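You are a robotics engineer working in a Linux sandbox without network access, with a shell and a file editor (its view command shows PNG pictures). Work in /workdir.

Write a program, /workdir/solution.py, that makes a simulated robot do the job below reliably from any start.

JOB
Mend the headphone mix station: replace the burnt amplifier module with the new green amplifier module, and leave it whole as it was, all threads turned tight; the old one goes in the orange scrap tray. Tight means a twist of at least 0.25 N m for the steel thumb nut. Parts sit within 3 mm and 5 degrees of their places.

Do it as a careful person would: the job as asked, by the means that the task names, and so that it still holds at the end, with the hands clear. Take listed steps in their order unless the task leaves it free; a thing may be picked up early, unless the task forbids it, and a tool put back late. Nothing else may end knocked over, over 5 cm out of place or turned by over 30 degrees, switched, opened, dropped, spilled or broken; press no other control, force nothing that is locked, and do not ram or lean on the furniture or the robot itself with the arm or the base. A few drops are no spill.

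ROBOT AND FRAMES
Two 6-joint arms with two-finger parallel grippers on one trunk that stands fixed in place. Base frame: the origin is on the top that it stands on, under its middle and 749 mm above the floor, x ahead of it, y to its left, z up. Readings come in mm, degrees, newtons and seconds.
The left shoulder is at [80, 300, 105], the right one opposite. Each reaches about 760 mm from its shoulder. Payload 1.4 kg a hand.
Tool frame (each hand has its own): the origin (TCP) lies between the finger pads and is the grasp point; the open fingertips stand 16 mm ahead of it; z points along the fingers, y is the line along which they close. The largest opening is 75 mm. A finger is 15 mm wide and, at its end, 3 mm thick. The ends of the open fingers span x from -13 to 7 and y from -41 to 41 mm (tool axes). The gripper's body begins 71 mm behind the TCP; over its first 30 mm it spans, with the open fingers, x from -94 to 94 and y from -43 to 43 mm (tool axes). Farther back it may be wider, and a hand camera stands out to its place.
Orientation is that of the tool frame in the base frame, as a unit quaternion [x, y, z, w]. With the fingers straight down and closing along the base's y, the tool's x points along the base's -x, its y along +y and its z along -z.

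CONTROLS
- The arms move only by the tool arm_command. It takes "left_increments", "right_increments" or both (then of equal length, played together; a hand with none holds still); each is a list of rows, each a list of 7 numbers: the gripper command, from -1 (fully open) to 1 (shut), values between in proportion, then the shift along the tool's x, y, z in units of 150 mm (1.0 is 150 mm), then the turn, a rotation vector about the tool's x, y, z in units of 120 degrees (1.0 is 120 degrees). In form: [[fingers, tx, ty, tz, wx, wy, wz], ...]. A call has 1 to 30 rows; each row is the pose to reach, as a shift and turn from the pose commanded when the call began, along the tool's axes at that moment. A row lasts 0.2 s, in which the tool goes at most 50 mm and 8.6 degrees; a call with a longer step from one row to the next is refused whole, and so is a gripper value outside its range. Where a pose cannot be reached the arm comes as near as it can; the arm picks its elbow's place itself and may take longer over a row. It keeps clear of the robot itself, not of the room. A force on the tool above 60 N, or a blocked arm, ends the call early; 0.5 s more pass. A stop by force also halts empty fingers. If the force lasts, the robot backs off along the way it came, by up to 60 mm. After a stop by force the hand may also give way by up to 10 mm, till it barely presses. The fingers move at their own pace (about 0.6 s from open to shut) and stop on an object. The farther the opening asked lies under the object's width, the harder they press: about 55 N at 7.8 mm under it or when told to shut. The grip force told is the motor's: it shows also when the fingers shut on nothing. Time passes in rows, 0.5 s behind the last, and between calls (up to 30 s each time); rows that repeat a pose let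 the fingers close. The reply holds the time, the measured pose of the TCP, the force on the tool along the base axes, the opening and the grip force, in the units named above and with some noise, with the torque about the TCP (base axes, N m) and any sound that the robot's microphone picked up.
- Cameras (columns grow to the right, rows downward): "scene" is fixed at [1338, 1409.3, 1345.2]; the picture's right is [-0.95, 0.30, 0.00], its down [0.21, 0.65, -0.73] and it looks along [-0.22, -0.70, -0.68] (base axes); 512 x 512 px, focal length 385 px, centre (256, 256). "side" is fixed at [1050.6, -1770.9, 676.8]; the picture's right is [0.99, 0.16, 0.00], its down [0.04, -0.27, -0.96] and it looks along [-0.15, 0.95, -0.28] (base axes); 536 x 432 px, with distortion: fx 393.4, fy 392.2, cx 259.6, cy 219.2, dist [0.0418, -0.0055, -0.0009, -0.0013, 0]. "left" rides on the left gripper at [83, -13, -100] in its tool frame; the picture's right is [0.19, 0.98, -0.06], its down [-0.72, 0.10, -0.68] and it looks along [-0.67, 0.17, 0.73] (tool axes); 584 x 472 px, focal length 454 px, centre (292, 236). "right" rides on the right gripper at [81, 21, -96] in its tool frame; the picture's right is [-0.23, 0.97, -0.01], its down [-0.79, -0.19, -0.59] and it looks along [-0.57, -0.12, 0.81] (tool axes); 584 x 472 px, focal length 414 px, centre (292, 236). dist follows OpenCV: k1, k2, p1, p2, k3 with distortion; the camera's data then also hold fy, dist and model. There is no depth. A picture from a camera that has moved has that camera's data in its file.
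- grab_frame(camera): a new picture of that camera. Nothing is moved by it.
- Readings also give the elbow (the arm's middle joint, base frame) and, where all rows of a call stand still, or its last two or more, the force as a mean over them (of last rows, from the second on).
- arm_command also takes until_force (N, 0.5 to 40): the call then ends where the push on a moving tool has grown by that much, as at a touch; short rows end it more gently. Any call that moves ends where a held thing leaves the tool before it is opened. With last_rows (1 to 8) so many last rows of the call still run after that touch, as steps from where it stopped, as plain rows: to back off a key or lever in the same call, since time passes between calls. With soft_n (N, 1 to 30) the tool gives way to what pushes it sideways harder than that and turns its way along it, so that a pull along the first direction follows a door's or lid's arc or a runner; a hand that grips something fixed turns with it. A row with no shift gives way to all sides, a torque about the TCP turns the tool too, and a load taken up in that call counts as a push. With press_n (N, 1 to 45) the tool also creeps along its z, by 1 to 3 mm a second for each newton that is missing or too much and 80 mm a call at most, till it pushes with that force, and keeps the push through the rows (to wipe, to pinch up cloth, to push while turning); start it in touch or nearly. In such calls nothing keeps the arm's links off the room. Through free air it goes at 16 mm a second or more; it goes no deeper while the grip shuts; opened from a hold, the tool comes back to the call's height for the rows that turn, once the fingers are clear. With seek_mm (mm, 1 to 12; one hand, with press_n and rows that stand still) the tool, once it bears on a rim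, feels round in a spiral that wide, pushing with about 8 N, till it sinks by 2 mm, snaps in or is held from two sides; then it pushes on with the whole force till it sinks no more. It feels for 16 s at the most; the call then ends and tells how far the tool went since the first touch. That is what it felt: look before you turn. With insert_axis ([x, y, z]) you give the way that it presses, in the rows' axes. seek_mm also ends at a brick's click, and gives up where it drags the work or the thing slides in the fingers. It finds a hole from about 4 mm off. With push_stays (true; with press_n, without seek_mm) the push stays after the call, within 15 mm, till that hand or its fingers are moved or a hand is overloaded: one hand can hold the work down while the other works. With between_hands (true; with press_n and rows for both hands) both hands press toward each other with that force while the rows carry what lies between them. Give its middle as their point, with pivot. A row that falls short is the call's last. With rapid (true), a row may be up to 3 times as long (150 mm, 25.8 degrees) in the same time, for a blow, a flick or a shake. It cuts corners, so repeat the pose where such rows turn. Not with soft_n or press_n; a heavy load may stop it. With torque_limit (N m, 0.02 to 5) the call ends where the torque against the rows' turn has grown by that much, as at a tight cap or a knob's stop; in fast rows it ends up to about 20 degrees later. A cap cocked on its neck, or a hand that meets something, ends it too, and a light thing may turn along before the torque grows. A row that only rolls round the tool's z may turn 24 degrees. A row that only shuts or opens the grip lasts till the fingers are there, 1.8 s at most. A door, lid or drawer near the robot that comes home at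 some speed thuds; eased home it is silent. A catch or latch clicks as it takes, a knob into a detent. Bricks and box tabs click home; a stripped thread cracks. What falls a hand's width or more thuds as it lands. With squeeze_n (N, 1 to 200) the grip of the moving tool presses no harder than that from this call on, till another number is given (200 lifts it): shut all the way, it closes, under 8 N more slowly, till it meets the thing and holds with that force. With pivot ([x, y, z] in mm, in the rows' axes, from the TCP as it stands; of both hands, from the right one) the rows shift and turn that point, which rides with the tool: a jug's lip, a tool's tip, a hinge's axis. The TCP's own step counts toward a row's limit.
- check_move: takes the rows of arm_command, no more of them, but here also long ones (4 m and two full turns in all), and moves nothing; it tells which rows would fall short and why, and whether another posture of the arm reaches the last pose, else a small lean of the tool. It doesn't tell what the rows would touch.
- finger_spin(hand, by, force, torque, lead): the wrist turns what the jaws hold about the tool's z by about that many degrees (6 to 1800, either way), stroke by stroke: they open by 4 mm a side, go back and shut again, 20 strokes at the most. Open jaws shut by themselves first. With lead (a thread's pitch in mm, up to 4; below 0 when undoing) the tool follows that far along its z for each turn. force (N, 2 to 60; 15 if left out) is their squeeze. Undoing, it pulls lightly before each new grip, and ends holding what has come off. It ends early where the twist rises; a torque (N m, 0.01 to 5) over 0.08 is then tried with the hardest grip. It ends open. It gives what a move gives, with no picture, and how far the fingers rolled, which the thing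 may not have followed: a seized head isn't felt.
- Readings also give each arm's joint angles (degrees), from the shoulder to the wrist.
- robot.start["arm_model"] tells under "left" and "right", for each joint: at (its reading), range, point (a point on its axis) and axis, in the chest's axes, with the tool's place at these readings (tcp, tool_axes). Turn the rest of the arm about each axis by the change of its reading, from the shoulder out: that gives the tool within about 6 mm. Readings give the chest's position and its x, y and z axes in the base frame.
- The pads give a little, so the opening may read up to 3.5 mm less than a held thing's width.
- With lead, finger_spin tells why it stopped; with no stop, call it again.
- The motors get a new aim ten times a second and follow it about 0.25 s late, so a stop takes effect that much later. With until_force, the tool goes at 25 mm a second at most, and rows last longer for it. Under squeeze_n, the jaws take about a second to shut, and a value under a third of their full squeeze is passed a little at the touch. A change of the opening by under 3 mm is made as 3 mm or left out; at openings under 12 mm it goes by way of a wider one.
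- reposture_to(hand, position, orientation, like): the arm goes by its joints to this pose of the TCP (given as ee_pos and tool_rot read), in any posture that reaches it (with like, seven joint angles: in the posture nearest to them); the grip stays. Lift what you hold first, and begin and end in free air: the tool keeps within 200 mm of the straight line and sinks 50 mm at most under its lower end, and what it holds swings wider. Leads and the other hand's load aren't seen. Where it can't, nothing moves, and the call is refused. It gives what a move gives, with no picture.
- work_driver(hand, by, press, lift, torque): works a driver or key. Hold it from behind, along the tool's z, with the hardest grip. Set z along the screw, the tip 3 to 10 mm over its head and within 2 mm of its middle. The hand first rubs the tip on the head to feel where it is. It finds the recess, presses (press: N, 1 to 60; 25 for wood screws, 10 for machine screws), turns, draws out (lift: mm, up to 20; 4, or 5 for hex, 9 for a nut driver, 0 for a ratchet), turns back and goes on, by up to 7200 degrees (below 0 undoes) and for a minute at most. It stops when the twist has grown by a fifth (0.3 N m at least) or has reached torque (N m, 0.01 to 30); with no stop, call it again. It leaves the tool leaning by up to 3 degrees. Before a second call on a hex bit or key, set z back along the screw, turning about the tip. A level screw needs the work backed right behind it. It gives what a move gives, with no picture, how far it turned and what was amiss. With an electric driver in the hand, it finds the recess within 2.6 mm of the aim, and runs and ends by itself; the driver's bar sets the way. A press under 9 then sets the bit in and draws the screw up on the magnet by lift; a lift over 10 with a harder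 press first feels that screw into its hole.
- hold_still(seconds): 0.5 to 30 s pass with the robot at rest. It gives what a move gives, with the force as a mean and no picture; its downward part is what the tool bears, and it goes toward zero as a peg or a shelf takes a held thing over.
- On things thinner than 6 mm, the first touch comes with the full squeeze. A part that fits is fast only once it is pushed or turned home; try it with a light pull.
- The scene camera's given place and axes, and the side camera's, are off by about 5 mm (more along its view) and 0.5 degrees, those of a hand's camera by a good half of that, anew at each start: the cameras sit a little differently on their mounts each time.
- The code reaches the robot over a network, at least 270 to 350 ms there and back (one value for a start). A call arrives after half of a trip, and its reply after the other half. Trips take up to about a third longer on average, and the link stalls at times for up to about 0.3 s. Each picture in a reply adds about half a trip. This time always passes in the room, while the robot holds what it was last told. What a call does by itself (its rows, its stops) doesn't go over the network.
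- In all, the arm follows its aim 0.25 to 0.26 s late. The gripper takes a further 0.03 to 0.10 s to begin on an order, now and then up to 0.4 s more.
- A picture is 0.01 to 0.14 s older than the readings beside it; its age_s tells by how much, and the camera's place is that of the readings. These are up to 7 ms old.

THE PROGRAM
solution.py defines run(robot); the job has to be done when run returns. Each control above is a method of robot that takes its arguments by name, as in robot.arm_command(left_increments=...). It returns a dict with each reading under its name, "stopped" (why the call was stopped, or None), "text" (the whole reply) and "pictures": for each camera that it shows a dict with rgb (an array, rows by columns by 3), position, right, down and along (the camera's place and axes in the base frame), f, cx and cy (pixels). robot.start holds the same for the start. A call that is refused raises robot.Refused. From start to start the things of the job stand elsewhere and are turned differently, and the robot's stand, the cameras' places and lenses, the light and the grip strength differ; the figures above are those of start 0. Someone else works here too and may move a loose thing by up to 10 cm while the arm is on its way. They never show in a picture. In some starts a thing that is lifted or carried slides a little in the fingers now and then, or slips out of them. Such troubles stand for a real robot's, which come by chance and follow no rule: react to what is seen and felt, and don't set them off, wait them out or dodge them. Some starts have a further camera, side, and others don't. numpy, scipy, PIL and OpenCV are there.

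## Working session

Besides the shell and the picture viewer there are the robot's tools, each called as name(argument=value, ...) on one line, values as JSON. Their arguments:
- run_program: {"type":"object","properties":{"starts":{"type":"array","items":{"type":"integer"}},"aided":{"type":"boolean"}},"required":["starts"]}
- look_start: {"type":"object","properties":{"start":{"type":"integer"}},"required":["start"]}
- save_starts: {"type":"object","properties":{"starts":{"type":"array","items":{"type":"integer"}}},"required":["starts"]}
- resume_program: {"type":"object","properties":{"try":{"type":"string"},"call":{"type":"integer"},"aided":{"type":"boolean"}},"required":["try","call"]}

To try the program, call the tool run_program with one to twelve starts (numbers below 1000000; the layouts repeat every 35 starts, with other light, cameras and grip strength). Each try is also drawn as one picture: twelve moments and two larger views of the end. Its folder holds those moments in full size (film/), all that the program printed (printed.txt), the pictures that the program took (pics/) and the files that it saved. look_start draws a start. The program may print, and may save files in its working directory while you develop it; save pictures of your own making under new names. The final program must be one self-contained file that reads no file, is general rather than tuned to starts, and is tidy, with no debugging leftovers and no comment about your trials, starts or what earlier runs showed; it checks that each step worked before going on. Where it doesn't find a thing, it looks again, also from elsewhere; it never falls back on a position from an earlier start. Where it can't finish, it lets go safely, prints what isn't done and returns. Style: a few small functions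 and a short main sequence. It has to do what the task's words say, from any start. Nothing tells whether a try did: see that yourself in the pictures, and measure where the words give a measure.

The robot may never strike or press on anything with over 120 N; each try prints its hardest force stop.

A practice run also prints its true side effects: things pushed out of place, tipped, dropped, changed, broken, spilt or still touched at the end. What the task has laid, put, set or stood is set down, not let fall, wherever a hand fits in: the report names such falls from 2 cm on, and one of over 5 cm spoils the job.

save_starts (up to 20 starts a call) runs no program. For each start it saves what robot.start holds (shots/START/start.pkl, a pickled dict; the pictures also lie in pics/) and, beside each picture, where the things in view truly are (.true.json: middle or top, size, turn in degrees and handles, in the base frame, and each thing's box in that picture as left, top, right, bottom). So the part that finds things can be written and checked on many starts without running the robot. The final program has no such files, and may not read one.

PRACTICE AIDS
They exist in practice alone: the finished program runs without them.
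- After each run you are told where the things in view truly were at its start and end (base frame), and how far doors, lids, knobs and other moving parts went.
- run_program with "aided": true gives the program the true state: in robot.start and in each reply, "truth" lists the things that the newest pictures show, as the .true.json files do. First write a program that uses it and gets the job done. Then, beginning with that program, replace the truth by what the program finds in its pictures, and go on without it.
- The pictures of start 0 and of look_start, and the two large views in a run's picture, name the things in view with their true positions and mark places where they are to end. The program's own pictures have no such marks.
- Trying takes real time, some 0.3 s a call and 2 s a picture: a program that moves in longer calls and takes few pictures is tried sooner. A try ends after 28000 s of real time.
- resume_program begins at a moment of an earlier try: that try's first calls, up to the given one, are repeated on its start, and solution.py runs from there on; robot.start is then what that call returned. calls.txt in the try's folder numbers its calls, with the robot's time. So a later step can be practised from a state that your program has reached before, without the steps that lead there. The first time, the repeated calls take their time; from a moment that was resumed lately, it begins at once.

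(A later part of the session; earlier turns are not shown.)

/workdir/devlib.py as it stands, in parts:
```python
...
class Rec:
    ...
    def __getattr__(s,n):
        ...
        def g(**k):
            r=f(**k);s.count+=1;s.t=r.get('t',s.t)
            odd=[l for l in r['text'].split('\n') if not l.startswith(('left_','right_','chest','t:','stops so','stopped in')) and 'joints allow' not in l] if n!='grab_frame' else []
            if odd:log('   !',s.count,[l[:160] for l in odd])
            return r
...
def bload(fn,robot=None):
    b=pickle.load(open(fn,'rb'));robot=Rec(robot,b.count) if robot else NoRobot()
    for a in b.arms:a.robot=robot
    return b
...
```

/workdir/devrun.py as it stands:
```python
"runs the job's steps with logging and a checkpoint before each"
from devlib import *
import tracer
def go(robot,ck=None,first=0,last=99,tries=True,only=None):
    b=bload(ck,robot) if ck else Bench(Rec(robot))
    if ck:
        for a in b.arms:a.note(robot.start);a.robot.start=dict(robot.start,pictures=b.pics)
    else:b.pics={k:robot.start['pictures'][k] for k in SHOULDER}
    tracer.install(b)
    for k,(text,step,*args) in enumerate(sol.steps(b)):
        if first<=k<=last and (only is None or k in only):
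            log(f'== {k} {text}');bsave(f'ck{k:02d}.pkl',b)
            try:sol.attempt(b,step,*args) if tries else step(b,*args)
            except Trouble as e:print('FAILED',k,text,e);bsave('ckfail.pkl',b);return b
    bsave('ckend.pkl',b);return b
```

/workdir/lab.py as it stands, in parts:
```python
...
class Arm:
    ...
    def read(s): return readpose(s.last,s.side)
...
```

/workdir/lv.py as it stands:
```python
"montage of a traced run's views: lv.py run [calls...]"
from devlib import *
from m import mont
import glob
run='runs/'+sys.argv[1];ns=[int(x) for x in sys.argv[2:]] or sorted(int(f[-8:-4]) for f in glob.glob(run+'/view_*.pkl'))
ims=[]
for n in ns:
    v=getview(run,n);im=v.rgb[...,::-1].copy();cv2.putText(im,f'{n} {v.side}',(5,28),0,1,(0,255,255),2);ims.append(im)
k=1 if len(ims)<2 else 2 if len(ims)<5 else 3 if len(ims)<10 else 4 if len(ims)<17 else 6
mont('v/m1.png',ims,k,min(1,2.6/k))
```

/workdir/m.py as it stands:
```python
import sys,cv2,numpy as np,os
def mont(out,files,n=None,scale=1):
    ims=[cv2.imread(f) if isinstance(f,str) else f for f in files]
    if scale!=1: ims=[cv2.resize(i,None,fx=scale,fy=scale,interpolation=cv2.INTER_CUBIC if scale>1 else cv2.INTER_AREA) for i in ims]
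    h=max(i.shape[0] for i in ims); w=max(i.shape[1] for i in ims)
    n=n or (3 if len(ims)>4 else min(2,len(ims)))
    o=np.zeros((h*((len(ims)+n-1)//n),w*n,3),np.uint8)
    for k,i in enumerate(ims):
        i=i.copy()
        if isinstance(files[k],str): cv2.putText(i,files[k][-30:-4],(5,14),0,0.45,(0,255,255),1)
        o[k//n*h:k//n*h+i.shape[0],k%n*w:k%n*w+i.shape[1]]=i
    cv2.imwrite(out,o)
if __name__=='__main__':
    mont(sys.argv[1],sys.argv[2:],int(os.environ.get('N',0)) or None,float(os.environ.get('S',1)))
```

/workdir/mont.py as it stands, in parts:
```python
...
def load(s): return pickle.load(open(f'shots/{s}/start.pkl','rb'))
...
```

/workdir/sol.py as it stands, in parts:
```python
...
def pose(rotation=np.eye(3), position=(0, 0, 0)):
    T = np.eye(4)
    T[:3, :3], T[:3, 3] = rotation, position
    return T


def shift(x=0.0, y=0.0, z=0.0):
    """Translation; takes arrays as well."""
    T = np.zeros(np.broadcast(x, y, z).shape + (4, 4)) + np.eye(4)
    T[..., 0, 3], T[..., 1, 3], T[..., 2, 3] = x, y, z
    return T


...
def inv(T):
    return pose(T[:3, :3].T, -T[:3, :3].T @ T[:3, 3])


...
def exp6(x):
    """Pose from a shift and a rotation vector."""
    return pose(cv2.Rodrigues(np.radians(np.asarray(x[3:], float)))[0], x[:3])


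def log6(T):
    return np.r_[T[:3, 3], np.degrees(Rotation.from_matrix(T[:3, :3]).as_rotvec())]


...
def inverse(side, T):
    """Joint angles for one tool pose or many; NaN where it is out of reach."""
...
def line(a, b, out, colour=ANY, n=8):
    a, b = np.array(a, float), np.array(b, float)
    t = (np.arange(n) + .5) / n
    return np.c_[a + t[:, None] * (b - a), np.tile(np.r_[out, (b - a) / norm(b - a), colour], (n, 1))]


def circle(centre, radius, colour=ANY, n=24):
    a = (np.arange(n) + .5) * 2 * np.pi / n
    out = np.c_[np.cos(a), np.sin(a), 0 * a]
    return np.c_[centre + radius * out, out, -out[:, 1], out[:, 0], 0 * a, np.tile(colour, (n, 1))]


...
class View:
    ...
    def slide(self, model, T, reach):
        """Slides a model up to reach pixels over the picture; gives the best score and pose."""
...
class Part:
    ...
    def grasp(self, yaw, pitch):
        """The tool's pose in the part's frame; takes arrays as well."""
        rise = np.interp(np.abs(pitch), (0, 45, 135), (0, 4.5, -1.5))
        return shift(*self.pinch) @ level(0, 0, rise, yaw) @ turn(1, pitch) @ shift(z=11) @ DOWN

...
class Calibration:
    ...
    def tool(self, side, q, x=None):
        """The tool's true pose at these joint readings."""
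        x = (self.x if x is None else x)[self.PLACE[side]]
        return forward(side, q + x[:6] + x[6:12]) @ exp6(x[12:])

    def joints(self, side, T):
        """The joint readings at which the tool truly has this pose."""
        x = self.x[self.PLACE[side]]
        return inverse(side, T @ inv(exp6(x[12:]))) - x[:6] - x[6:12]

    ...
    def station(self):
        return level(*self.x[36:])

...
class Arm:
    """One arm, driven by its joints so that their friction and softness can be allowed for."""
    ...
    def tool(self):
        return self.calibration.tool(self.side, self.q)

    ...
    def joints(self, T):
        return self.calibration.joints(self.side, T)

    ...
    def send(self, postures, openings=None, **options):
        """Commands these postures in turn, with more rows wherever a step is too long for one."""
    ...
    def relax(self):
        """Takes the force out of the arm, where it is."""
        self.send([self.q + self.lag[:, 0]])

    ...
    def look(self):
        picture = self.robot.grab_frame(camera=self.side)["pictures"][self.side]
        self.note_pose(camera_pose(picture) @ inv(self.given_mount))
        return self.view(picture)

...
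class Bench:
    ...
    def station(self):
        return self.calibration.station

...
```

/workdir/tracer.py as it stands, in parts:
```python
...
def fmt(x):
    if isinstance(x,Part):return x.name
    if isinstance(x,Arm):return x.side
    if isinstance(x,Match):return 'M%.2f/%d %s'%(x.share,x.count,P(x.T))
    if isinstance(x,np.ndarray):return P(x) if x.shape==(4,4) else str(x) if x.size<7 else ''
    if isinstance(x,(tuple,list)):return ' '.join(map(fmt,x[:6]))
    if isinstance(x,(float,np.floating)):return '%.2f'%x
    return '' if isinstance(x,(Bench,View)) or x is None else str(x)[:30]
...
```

View /workdir/v/m1.png

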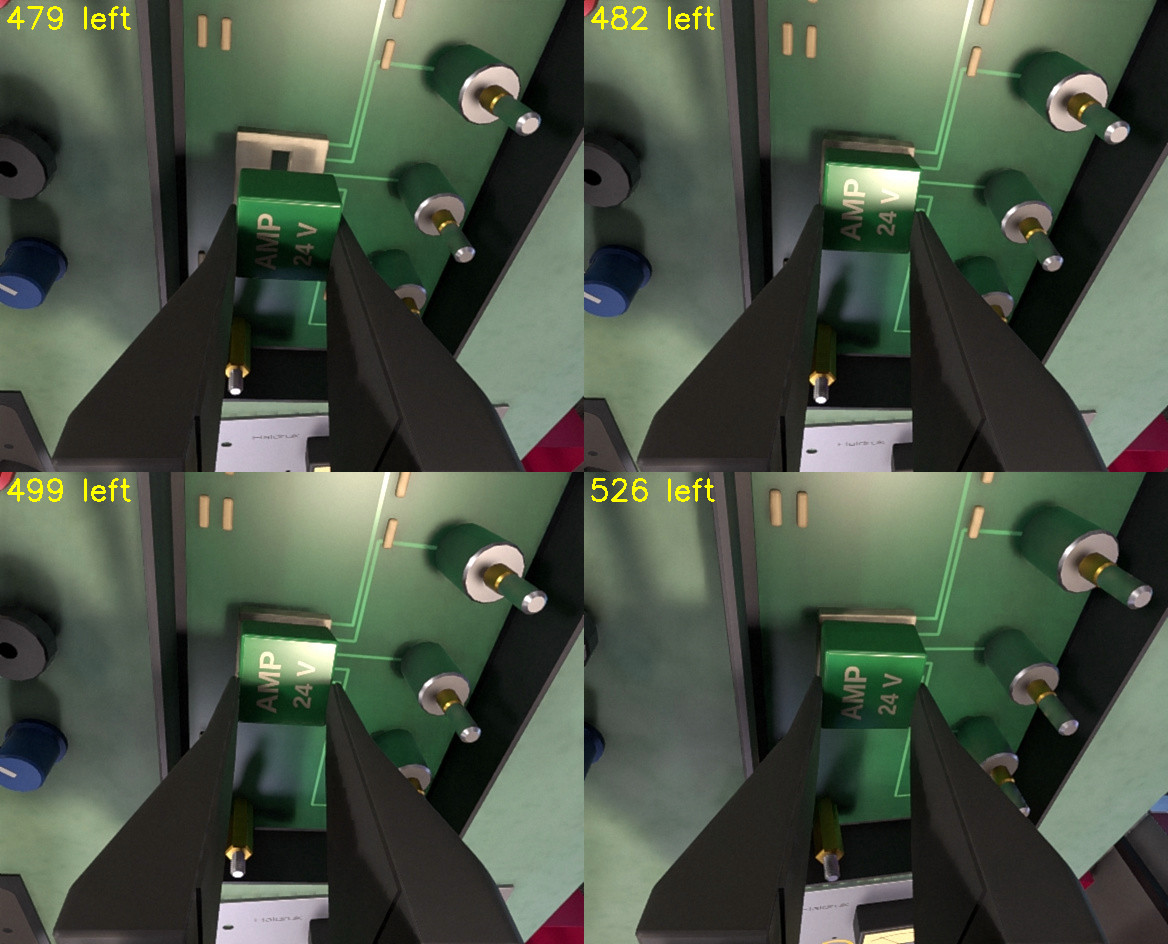

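View /workdir/runs/039_start5/film.png

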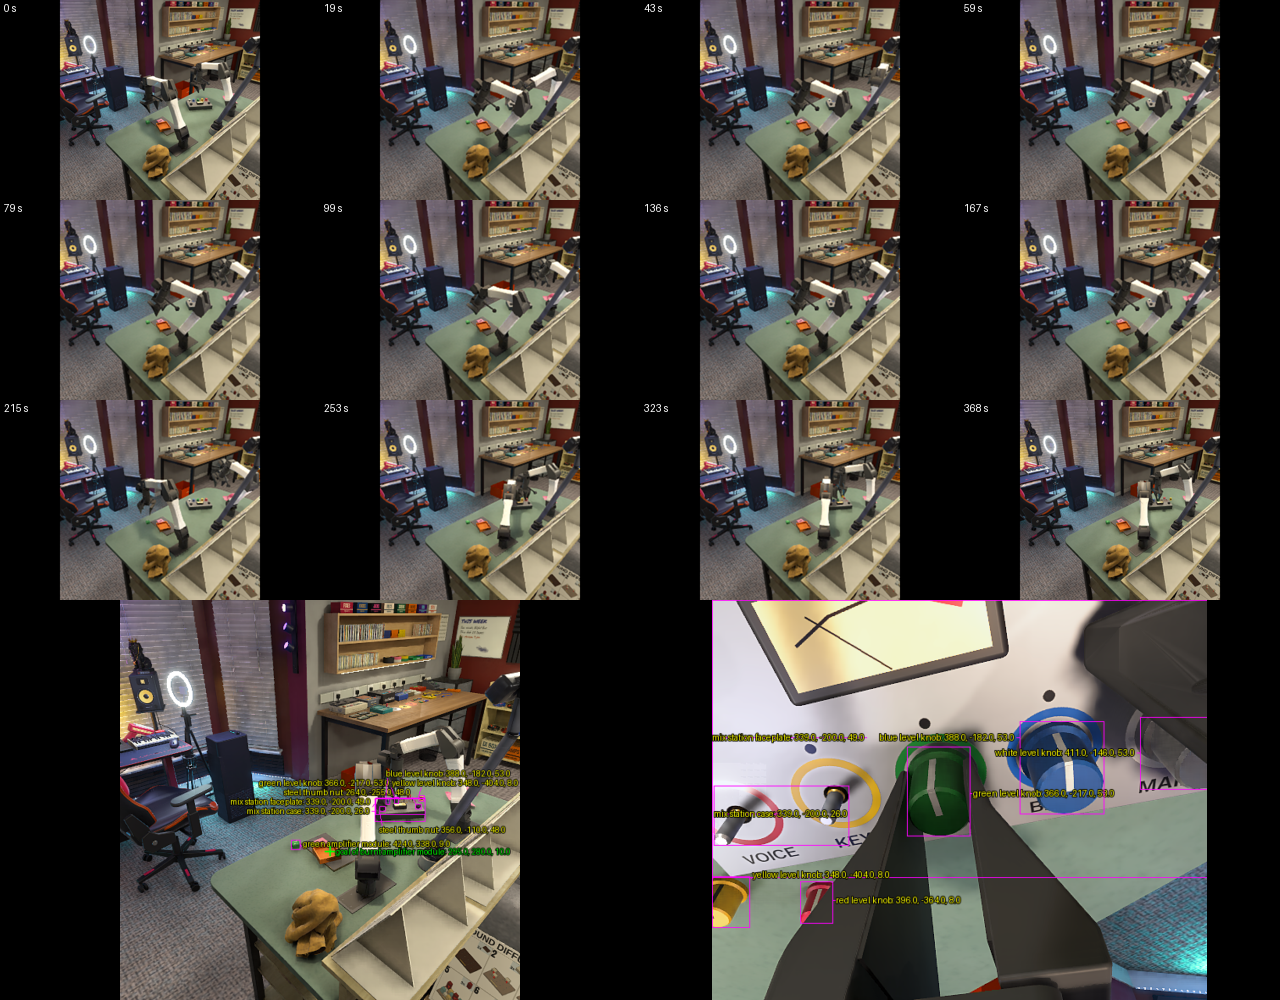

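```bash
cd /workdir && python - <<'E'
s=open('devlib.py').read()
s=s.replace("            if odd:log","            if n!='grab_frame' and r['stopped']:odd.append(r['stopped'])\n            if odd:log").replace("[l[:160] for l in odd]","[l[:260] for l in odd]")
open('devlib.py','w').write(s)
s=open('tracer.py').read()
s=s.replace("    if isinstance(x,Arm):return x.side\n","    if isinstance(x,Arm):return x.side\n    if isinstance(x,dict):return ''\n")
s+='''    send=Arm.send;JL=open('joints.txt','w')
    def sd(a,postures,*r,**k):
        q0,c0=a.q,a.command;goal=sys._getframe(1).f_locals.get('points');name=sys._getframe(2).f_code.co_name+'/'+sys._getframe(1).f_code.co_name
        try:return send(a,postures,*r,**k)
        finally:print(a.robot.count,a.side,name,len(postures),*np.r_[q0,c0,a.q if goal is None else goal[-1],a.command,a.q,a.lag.T.ravel(),a.force].round(3),file=JL,flush=True)
    Arm.send=sd
'''
open('tracer.py','w').write(s)
E
cat > jl.py <<'E'
"jl.py run first last: joint log"
import sys,numpy as np
f=lambda v:' '.join('%5.2f'%x for x in v)
for l in open(f'/workdir/runs/{sys.argv[1]}/joints.txt'):
    w=l.split()
    if int(sys.argv[2])<=int(w[0])<=int(sys.argv[3]):
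        v=np.array(w[4:],float);q0,c0,g,c,q,l0,l1=v[:42].reshape(7,6)
        print(w[0],w[2][:6].ljust(6),'want',f(g-q0),'| err',f(q-g),'| c-q',f(c-q),*(('| lag',f(l0),f(l1)) if len(sys.argv)>4 else ()))
E
cat > solution.py <<'E'
import sys;sys.path.insert(0,'/workdir')
from devrun import *
def run(robot):go(robot,'/workdir/runs/039_start5/ck03.pkl',first=3,last=3,tries=False)
E
python -c "import solution"
```

```text
(no output)
```

resume_program(try="039_start5", call=131)

```text
start 5: the program ran to its end; ended at 396 s after 31 calls; force stops 0; side effects: none; picture: runs/040_start5/film.png
truly, at the start (base frame, mm): mix station case middle [339.0, -200.0, 26.0], turned 58.0 degrees; mix station faceplate middle [339.0, -200.0, 49.0], turned 58.0 degrees; green amplifier module middle [424.0, 338.0, 9.0], turned -111.0 degrees; steel thumb nut middle [264.0, -255.0, 48.0], turned 58.0 degrees; steel thumb nut middle [356.0, -110.0, 48.0], turned 58.0 degrees; red level knob middle [321.0, -288.0, 53.0], turned 58.0 degrees; yellow level knob middle [343.0, -253.0, 53.0], turned 58.0 degrees; green level knob middle [366.0, -217.0, 53.0], turned 58.0 degrees; blue level knob middle [388.0, -182.0, 53.0], turned 58.0 degrees; white level knob middle [411.0, -146.0, 53.0], turned 58.0 degrees; orange scrap tray top [295.0, 280.0, 10.0], turned -109.0 degrees; orange scrap tray middle [295.0, 280.0, 17.0], turned -109.0 degrees; grey spares board middle [313.0, 250.0, 5.0], turned 87.0 degrees; pink polishing cloth middle [216.0, -587.0, 15.0], its own corners [[234.0, -697.0, -2.0], [210.0, -605.0, -2.0], [122.0, -536.0, -2.0], [312.0, -565.0, -2.0]], 32% lying open; blue album cassette middle [362.0, -281.0, -266.0], turned -175.0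 degrees; blue album cassette middle [365.0, -324.0, -266.0], turned -177.0 degrees
truly, at the end (base frame, mm): mix station case middle [339.0, -200.0, 26.0], turned 58.0 degrees; mix station faceplate middle [339.0, -200.0, 49.0], turned 58.0 degrees; green amplifier module middle [424.0, 338.0, 9.0], turned -111.0 degrees; steel thumb nut middle [264.0, -255.0, 48.0], turned 58.0 degrees; steel thumb nut middle [356.0, -109.0, 48.0], turned 58.0 degrees; red level knob middle [396.0, -364.0, 8.0], turned 46.0 degrees; yellow level knob middle [348.0, -404.0, 8.0], turned 34.0 degrees; green level knob middle [378.0, -461.0, 8.0], turned 15.0 degrees; blue level knob middle [388.0, -182.0, 53.0], turned 58.0 degrees; white level knob middle [411.0, -146.0, 53.0], turned 58.0 degrees; orange scrap tray top [295.0, 280.0, 10.0], turned -109.0 degrees; orange scrap tray middle [295.0, 280.0, 17.0], turned -109.0 degrees; pink polishing cloth middle [216.0, -587.0, 15.0], its own corners [[234.0, -697.0, -2.0], [210.0, -605.0, -2.0], [122.0, -536.0, -2.0], [312.0, -565.0, -2.0]], 32% lying open; grey spares board middle [313.0, 250.0, 5.0], turned 87.0 degrees; yellow kids t-shirt middle [57.0, 526.0, 29.0], its own corners (two of the hem, then the upper outer ends) [[136.0, 537.0, -1.0], [65.0, 522.0, -2.0], [0.0, 620.0, -2.0], [118.0, 454.0, -2.0]], the middle of its top edge [-28.0, 542.0, 2.0], 20% lying open; blue album cassette middle [365.0, -324.0, -266.0], turned -177.0 degrees
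```

```bash
cd /workdir; cut -c1-200 runs/040_start5/log.txt | head -20; python jl.py 040_start5 131 150; cat runs/040_start5/calls.txt | tail -32 | head -16 | tr '\n' ';'; tail -16 runs/039_start5/calls.txt | tr '\n' ';'; grep -h "push .* 26 " runs/039_*/log.txt | cut -c1-200 | sed "s/{'stopped': None, 'text': .t://"
```

```text
== 3 take off the green knob
131 t0 > pull_off  green knob
 131 plan_pull  green knob = right (-0.0 0.0 20.0 y-90.0 t180.0) (65.8 7.2 13.4 y156.0 t127.7)  cpu3
 131 t0 > take  right green knob (-0.0 0.0 20.0 y-90.0 t180.0)
  134 sight right 0.93/360 [ 0.26  1.2   0.59  0.23 -0.03  0.  ] moved [ 0.06 -0.05  0.  ]
  137 sight right 0.87/266 [ 0.64 -0.74 -0.33 -0.54 -0.3   0.04] moved [-0.38  0.14 -0.02]
  139 check_hand right  1 6 = M1.00/45 (367.9 -207.5 48.9 y60.1 t0.5) [  0.06   0.35  20.09  -0.49  -0.1  -90.5 ] w19.9 
 139 t354 > hold_down  left (65.8 7.2 13.4 y156.0 t127.7)
  142 sight left 0.85/289 [ 0.64  0.22 -1.54  0.16  0.02  0.05] moved [0.03 0.04 0.01]
  145 push left 26 [-44.48  41.4   74.95  23.9   43.16   3.24] 0 0 15.80 =  F[ 2.6 -3.5 24.2] w0.0 (65.0 12.2 -1.9 y-116.9 t50.9) 
 145 hold_down  left (65.8 7.2 13.4 y156.0 t127.7) = [-44.48  41.4   74.95  23.9   43.16   3.24]  
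 146 push right -7 [ 9.4  19.07 96.84 65.42 -1.49 39.87] =  F[ 4.7  0.5 -7.1] w19.9 seat[-1.54 -0.58  0.93  0.46 -0.07  0.16] 
 147 push right -10 [ 9.4  19.07 96.84 65.42 -1.49 39.87] =  F[  0.3   0.3 -11.7] w19.9 seat[-1.7  -0.42  1.21  0.6  -0.14  0.17] 
 148 push right -13 [ 9.4  19.07 96.84 65.42 -1.49 39.87] =  F[ -2.    0.4 -15.5] w19.9 seat[-1.7  -0.41  1.41  0.6  -0.14  0.17] 
 149 push right -16 [ 9.4  19.07 96.84 65.42 -1.49 39.87] =  F[ -0.2   2.5 -16.6] w19.9 seat[-1.63 -0.63  1.41  0.64 -0.25  0.17] 
 150 push right -19 [ 9.4  19.07 96.84 65.42 -1.49 39.87] =  F[  0.8   2.2 -18.5] w19.9 seat[-1.67 -0.76  1.71  0.64 -0.25  0.17] 
   ! 151 ['heard: pop']
 151 push right -22 [ 9.4  19.07 96.84 65.42 -1.49 39.87] =  F[-5.  -0.2 -2.3] w19.9 seat[-0.85 -1.24 44.54 -2.49 -4.    0.25] 
 153 push left 0 [-44.48  41.4   74.95  23.9   43.16   3.24] 0 0 15.80 =  F[-1.5  1.7 -0.3] w0.0 (64.1 5.4 13.8 y-117.5 t52.7) 
 155 check_hand right  = M0.96/43 (368.0 -206.6 87.4 y60.2 t0.5) [  0.06   0.35  20.09  -0.49  -0.1  -90.5 ] w19.9 
133 travel want 33.87 -0.37 -10.29 10.77  0.37 10.15 | err -0.01 -0.16  0.11 -0.01  0.23  0.20 | c-q  0.29  0.48  0.42  0.39 -0.68  0.12
135 straig want  0.09  0.24  2.30 -2.51 -0.26 -0.11 | err -0.02  0.19 -0.51  0.29  0.06 -0.05 | c-q  0.29  0.18  1.04 -1.12 -0.61 -0.36
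136 straig want  0.02  0.60  5.57 -6.18 -0.06  0.05 | err  0.10 -0.03 -0.20  0.04  0.15  0.07 | c-q -0.07  0.32  0.94 -0.96 -0.70  0.15
141 travel want -59.66 69.13 -39.43 -39.38 42.72  2.92 | err -0.08 -0.37  0.50  0.07 -0.09 -0.22 | c-q -0.23  1.20 -1.18 -0.48  0.33  0.55
143 nudge/ want  0.15  0.52  0.41 -1.06  0.00  0.00 | err  0.03  0.28  0.03  0.09  0.06  0.03 | c-q -0.02  0.87  0.22 -0.64 -0.23 -0.04
144 straig want -0.04  1.16  5.11 -6.69  0.04  0.16 | err -0.10 -0.17 -0.69  0.15 -0.10  0.09 | c-q -0.04  1.09  0.90 -0.63 -0.07  0.35
145 g/push want -0.18  1.31  0.28  1.43 -0.04  0.60 | err  0.00  0.00  0.00  0.00  0.00  0.00 | c-q  0.04  9.38  6.43 14.07 -14.67  3.10
146 g/push want -0.18 -0.06 -0.13  0.35  0.06  0.07 | err  0.00  0.00  0.00  0.00  0.00  0.00 | c-q -0.19 -2.20 -1.35  1.63 -0.87 -0.47
147 g/push want -0.08 -0.00 -0.04  0.10 -0.15 -0.09 | err  0.00  0.00  0.00  0.00  0.00  0.00 | c-q -0.28 -2.83 -1.76  2.22 -1.03 -0.53
148 g/push want  0.00 -0.01 -0.04  0.04  0.00  0.00 | err  0.00  0.00  0.00  0.00  0.00  0.00 | c-q -0.36 -3.45 -2.16  2.87 -1.19 -0.67
149 g/push want -0.07 -0.00  0.01 -0.05 -0.10 -0.07 | err  0.00  0.00  0.00  0.00  0.00  0.00 | c-q -0.38 -4.07 -2.61  3.61 -1.25 -0.69
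150 g/push want -0.02  0.00 -0.08  0.07  0.00 -0.02 | err  0.00  0.00  0.00  0.00  0.00  0.00 | c-q -0.45 -4.71 -2.98  4.23 -1.41 -0.74
131 340.4 s arm_command;132 344.3 s arm_command;133 347.5 s arm_command;134 347.9 s grab_frame;135 349.6 s arm_command;136 351.2 s arm_command;137 351.6 s grab_frame;138 354.0 s arm_command;139 354.3 s grab_frame;140 355.6 s arm_command;141 361.1 s arm_command;142 361.4 s grab_frame;143 362.9 s arm_command;144 364.8 s arm_command;145 366.8 s arm_command;146 368.1 s arm_command;131 340.4 s arm_command;132 343.9 s arm_command;133 346.9 s arm_command;134 347.2 s grab_frame;135 349.0 s arm_command;136 350.6 s arm_command;137 350.9 s grab_frame;138 352.5 s arm_command;139 354.5 s arm_command;140 354.8 s grab_frame;141 356.1 s arm_command;142 361.6 s arm_command;143 361.9 s grab_frame;144 363.5 s arm_command;145 365.3 s arm_command;146 367.4 s arm_command;  75 push left 26 [-41.87  12.09 117.42  19.53  40.99  21.08] 0 0 15.80 =   F[ 0.7 -1.8 23. ] w0.0 (0.7 -13.2 3.5 y-164.1 t47.7) 
  105 push left 26 [-40.34   1.7  128.84  20.42  41.51  69.85] 0 0 15.80 =   F[ 1.1  0.7 23.5] w0.0 (38.1 -10.5 2.6 y149.9 t46.7) 
  132 push left 26 [-78.32  18.71 113.33  13.35 -48.62 -23.61] 0 0 15.80 =   F[ 0.3 -1.6 25.3] w0.0 (-55.5 23.3 4.6 y-127.4 t57.9) 
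  164 push right 26 [ 24.82   2.28 134.31   3.83 -45.9   -3.09] 0 0 15.80 =   F[ 3.1  2.4 23.7] w0.0 (-32.0 -46.4 3.3 y-44.7 t55.4) 
  194 push right 26 [ 38.32   1.86 128.76  14.57 -39.34 -13.15] 0 0 15.80 =   F[ 0.5 -0.1 24.8] w0.0 (7.5 0.8 5.3 y-25.5 t48.3) 
   407 push left 26 [-34.87   3.33 132.88  16.77  33.95   6.47] 0 0 15.80 =   F[ 2.5  1.1 25.3] w0.0 (76.2 4.9 -25.0 y-139.2 t41.2) 
  77 push left 26 [-69.04  33.1   87.05  27.78 -26.28  23.02] 0 0 15.80 =   F[ 1.1 -0.9 25.7] w0.0 (1.8 -4.1 4.4 y156.5 t41.0) 
  108 push left 26 [-66.12  23.11 100.15  34.14 -33.08 -95.2 ] 0 0 15.80 =   F[ 1.6  0.1 27.4] w0.0 (36.4 -5.0 4.5 y-82.2 t39.0) 
  139 push left 26 [-71.39  20.44 104.99  26.54 -27.64  21.52] 0 0 15.80 =   F[ 1.7 -2.1 26.3] w0.0 (75.6 -2.2 6.0 y155.5 t39.1) 
  168 push left 26 [-71.66  11.46 116.92  20.4  -24.4   19.07] 0 0 15.80 =   F[ 0.4  1.  26.5] w0.0 (108.3 1.7 6.1 y157.5 t39.6) 
  201 push right 26 [ 15.95  26.29 101.44  67.68 -35.78   6.33] 0 0 15.80 =   F[-1.7 -1.  26.6] w0.0 (0.3 -4.5 8.5 y-112.2 t37.7) 
   396 push left 26 [-68.59  16.68 119.1   17.05 -36.34 -84.32] 0 0 15.80 =   F[ 2.1  2.  23.9] w0.0 (79.5 0.6 -25.5 y-91.6 t44.3) 
  82 push left 26 [-54.21  50.03  52.79  51.58  41.11  93.77] 0 0 15.80 =   F[-2.6 -0.4 23.1] w0.0 (7.0 7.1 -1.6 y149.8 t43.3) 
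  116 push left 26 [-48.88  47.87  62.23  31.39  46.7   31.83] 0 0 15.80 =   F[-0.5 -0.3 27.1] w0.0 (29.9 7.5 -2.8 y-148.9 t52.1) 
  146 push left 26 [-44.46  41.36  74.97  23.96  43.02   3.16] 0 0 15.80 = {'stopped': 'stopped in row 6  F[-1.1  1.3  0.6] w0.0 (61.9 6.5 14.3 y-117.7 t53.7) 
  71 push right 26 [  2.99   2.91 122.84  59.63 -34.89 -44.03] 0 0 15.80 =   F[-0.1 -1.5 26.8] w0.0 (5.6 -8.5 11.1 y119.9 t35.6) 
  99 push left 26 [-49.05  23.78 113.86   8.72  32.84 -75.07] 0 0 15.80 =   F[-0.5 -2.1 22.9] w0.0 (-111.3 -8.4 -3.0 y90.2 t45.9) 
  127 push left 26 [-54.78  31.03  93.59  31.48  48.41  92.36] 0 0 15.80 =   F[-0.2  0.9 24.5] w0.0 (-71.3 -6.5 -0.0 y-82.2 t52.1) 
  157 push left 26 [-58.69  39.71  75.76  44.51  40.23 102.64] 0 0 15.80 =   F[ 2.3 -0.7 27. ] w0.0 (-32.7 -9.6 0.5 y-93.2 t43.7) 
  185 push left 26 [-58.41  55.02  49.55  56.86  44.57 106.92] 0 0 15.80 =   F[-2.7  1.  25.4] w0.0 (17.3 -8.0 -1.6 y-98.1 t47.1) 
```

```bash
cd /workdir && cat > solution.py <<'E'
import sys;sys.path.insert(0,'/workdir')
from devrun import *
def run(robot):
    b=go(robot,'/workdir/runs/039_start5/ck03.pkl',first=99);a=b.arms[1];k=b.knobs[0]
    T=b.station@k.home@shift(z=45)@k.grasp(-90,0)
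    b.go(a,T);a.relax();c0=a.command.copy();out=[]
    def step(tag,d,look=False):
        a.send([c0+d]);q1=a.q;m=None
        if look:
            v=a.look();m=v.fit(b.plate.edges,v.slide(b.plate.edges,b.station,21)[1],[10,10,10,5,5,5],(12,8,6,4,3,3));m=log6(inv(b.station)@m.T)
        out.append((tag,d.copy(),q1,a.q,m))
    for tag,u in (('wrist',np.array([0,0,0,1,1,1.])),('j13',np.array([.5,0,1,0,0,0])),('j2',np.array([0,1.2,0,0,0,0]))):
        for i,x in enumerate(np.r_[np.arange(.2,1.3,.1),np.arange(1.1,-1.3,-.1),np.arange(-1.1,.5,.1)]):step(tag,x*u,i%2==0)
    r=np.random.default_rng(1);d=np.zeros(6)
    for i in range(40):
        d=a.command-c0;w=r.choice([-1,1],6)*r.choice([.05,.1,.2,.4,.8],6)*(0,0,0,1,1,1)
        step('rand',a.q+w+a.lag[:,0]+np.sign(w)*a.lag[:,1]-c0)
    pickle.dump((c0,a.lag,out),open('/workdir/stairs.pkl','wb'))
E
python -c "import solution"
```

```text
(no output)
```

resume_program(try="039_start5", call=131)

```text
start 5: the program ran to its end; ended at 595 s after 276 calls; force stops 0; side effects: none; picture: runs/041_start5/film.png
truly, at the start (base frame, mm): mix station case middle [339.0, -200.0, 26.0], turned 58.0 degrees; mix station faceplate middle [339.0, -200.0, 49.0], turned 58.0 degrees; green amplifier module middle [424.0, 338.0, 9.0], turned -111.0 degrees; steel thumb nut middle [264.0, -255.0, 48.0], turned 58.0 degrees; steel thumb nut middle [356.0, -110.0, 48.0], turned 58.0 degrees; red level knob middle [321.0, -288.0, 53.0], turned 58.0 degrees; yellow level knob middle [343.0, -253.0, 53.0], turned 58.0 degrees; green level knob middle [366.0, -217.0, 53.0], turned 58.0 degrees; blue level knob middle [388.0, -182.0, 53.0], turned 58.0 degrees; white level knob middle [411.0, -146.0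, 53.0], turned 58.0 degrees; orange scrap tray top [295.0, 280.0, 10.0], turned -109.0 degrees; orange scrap tray middle [295.0, 280.0, 17.0], turned -109.0 degrees; grey spares board middle [313.0, 250.0, 5.0], turned 87.0 degrees; pink polishing cloth middle [216.0, -587.0, 15.0], its own corners [[234.0, -697.0, -2.0], [210.0, -605.0, -2.0], [122.0, -536.0, -2.0], [312.0, -565.0, -2.0]], 32% lying open; blue album cassette middle [362.0, -281.0, -266.0], turned -175.0 degrees; blue album cassette middle [365.0, -324.0, -266.0], turned -177.0 degrees
truly, at the end (base frame, mm): mix station case middle [339.0, -200.0, 26.0], turned 58.0 degrees; mix station faceplate middle [339.0, -200.0, 49.0], turned 58.0 degrees; green amplifier module middle [424.0, 338.0, 9.0], turned -111.0 degrees; steel thumb nut middle [264.0, -255.0, 48.0], turned 58.0 degrees; steel thumb nut middle [356.0, -110.0, 48.0], turned 58.0 degrees; red level knob middle [396.0, -364.0, 8.0], turned 46.0 degrees; yellow level knob middle [348.0, -404.0, 8.0], turned 34.0 degrees; green level knob middle [366.0, -217.0, 53.0], turned 58.0 degrees; blue level knob middle [388.0, -182.0, 53.0], turned 58.0 degrees; white level knob middle [411.0, -146.0, 53.0], turned 58.0 degrees; orange scrap tray top [295.0, 280.0, 10.0], turned -109.0 degrees; orange scrap tray middle [295.0, 280.0, 17.0], turned -109.0 degrees; grey spares board middle [313.0, 250.0, 5.0], turned 87.0 degrees; yellow kids t-shirt middle [57.0, 526.0, 29.0], its own corners (two of the hem, then the upper outer ends) [[136.0, 537.0, -1.0], [65.0, 522.0, -2.0], [0.0, 620.0, -2.0], [118.0, 454.0, -2.0]], the middle of its top edge [-28.0, 542.0, 2.0], 20% lying open; pink polishing cloth middle [216.0, -587.0, 15.0], its own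 corners [[234.0, -697.0, -2.0], [210.0, -605.0, -2.0], [122.0, -536.0, -2.0], [312.0, -565.0, -2.0]], 32% lying open; blue album cassette middle [362.0, -281.0, -266.0], turned -175.0 degrees
```

```bash
cd /workdir && cat > pl.py <<'E'
"tiny plotting with OpenCV"
import numpy as np,cv2
def plot(series,title='',size=(420,330)):
    im=np.full((size[1],size[0],3),255,np.uint8);X=np.concatenate([np.asarray(s[0],float) for s in series]);Y=np.concatenate([np.asarray(s[1],float) for s in series])
    lo=np.array([X.min(),Y.min()]);hi=np.array([X.max(),Y.max()])+1e-9
    f=lambda x,y:(int(45+(x-lo[0])/(hi[0]-lo[0])*(size[0]-55)),int(size[1]-25-(y-lo[1])/(hi[1]-lo[1])*(size[1]-50)))
    for k in (0,1):
        st=10**np.floor(np.log10((hi[k]-lo[k])/2));st*=next(m for m in(.2,.5,1,2,5) if (hi[k]-lo[k])/st/m<9)
        for v in np.arange(np.ceil(lo[k]/st)*st,hi[k],st):
            a,b=(f(v,lo[1]),f(v,hi[1])) if k==0 else (f(lo[0],v),f(hi[0],v));cv2.line(im,a,b,(225,225,225));cv2.putText(im,'%g'%round(v,4),(a[0]-10,a[1]+16) if k==0 else (2,a[1]+4),0,.38,(0,0,0))
    for s,c in zip(series,[(200,0,0),(0,0,220),(0,150,0),(200,0,200),(0,150,200),(0,0,0)]*9):
        p=[f(x,y) for x,y in zip(*s[:2])]
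        if len(s)<3:cv2.polylines(im,[np.int32(p)],False,c,1,cv2.LINE_AA)
        for q in p:cv2.circle(im,q,2,c,-1)
    cv2.putText(im,title,(50,15),0,.5,(0,0,0));return im
def sheet(ims,k,fn='/workdir/v/m1.png'):
    ims=ims+[ims[0]*0+255]*(-len(ims)%k);cv2.imwrite(fn,np.vstack([np.hstack(ims[i:i+k]) for i in range(0,len(ims),k)]))
E
python - <<'E'
from pl import *
import pickle
c0,lag,out=pickle.load(open('stairs.pkl','rb'));print(lag.T.round(2));ims=[]
for tag,js in(('wrist',(3,4,5)),('j13',(0,2)),('j2',(1,))):
    o=[x for x in out if x[0]==tag]
    for j in js:ims.append(plot([([x[1][j] for x in o],[x[k][j]-c0[j] for x in o]) for k in(2,3)],f'j{j+1} q vs c'))
o=[x for x in out if x[0]=='rand']
for j in(3,4,5):ims.append(plot([([b[2][j]-a[2][j] for a,b in zip(o,o[1:])],[b[1][j]+c0[j]-b[2][j] for b in o[1:]],0)],f'j{j+1} c-q vs moved'))
o=[(i,x) for i,x in enumerate(out) if x[4] is not None]
for ks in((0,1,2),(3,4,5)):ims.append(plot([([i for i,x in o],[x[4][k] for i,x in o]) for k in ks],'sight'))
ims.append(plot([(range(len(out)),[x[2][j]-c0[j] for x in out]) for j in range(6)],'q'))
sheet(ims,3)
E
```

```text
[[ 0.01 -0.17 -0.1  -0.16 -0.09  0.07]
 [ 0.28  0.56  0.6   0.66  0.49  0.33]]
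```

View /workdir/v/m1.png

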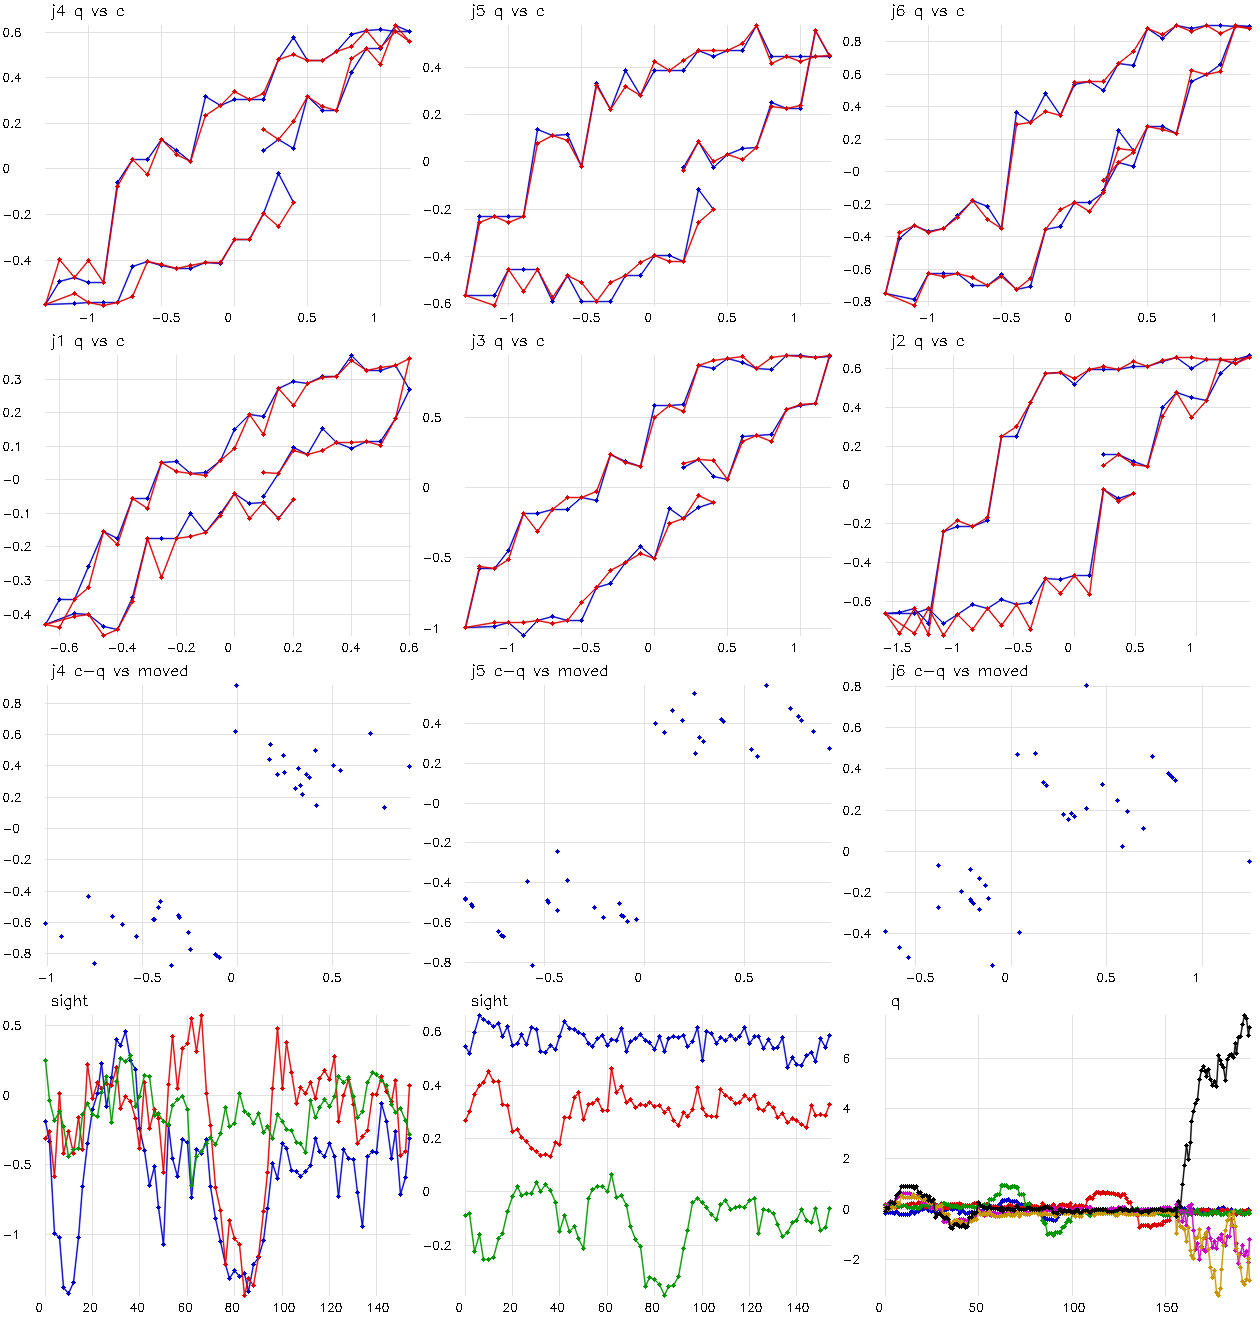

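```bash
cd /workdir && python - <<'E'
from pl import *
from devlib import *
c0,lag,out=pickle.load(open('stairs.pkl','rb'));b=bload('runs/039_start5/ck03.pkl');ims=[]
T0=b.calibration.tool('right',c0)
rows=[]
for i,(tag,d,q1,q,m) in enumerate(out):
    if m is not None:
        T=b.calibration.tool('right',q);Tt=b.station@inv(b.station@exp6(m))@T;Tc=b.calibration.tool('right',c0+d)
        rows.append((i,*[(X-T0)[:3,3] for X in(Tc,T,Tt)]))
for lo,hi in((0,52),(52,104),(104,156)):
    r=[x for x in rows if lo<=x[0]<hi]
    for k in range(3):ims.append(plot([([x[0] for x in r],[x[j][k] for x in r]) for j in(1,2,3)],'xyz'[k]+' blue cmd, red read, green true'))
sheet(ims,3)
s=pickle.load(open('shots/0/start.pkl','rb'));print(s['left_joint angles'] if 'left_joint angles' in s else s.keys(), inverse('left',pose(Rotation.from_quat(s['left_tool_rot']).as_matrix(),s['left_ee_pos'])))
E
```

```text
[0.6, 25.0, 0.0, 76.4, 79.1, 89.4, 0.7] [-0.58 25.   76.48 79.09  0.58 -0.69]
```

View /workdir/v/m1.png

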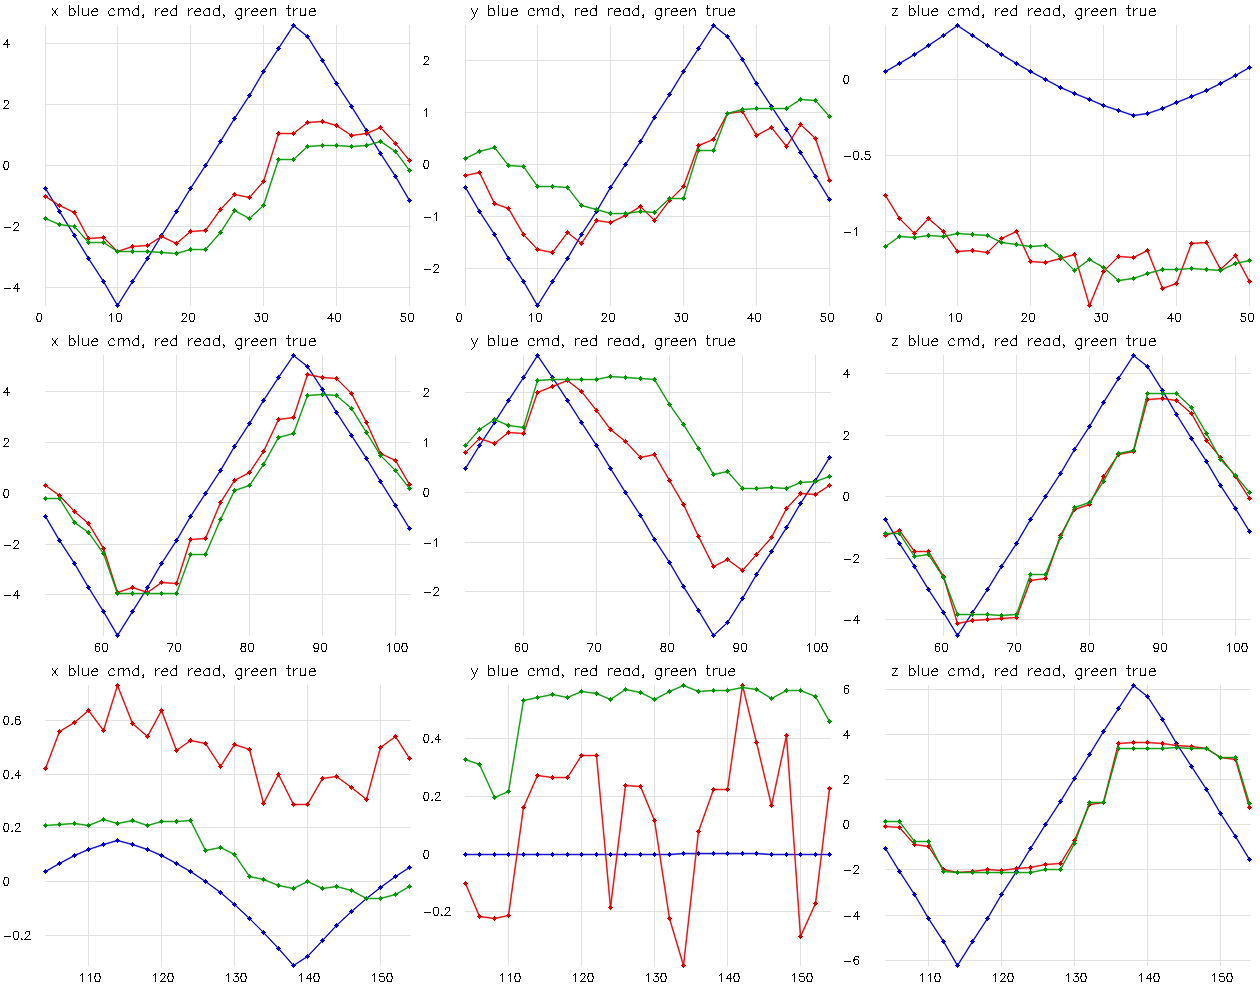

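```bash
cd /workdir && python lv.py 039_start3 526 530 537 707
```

```text
(no output)
```

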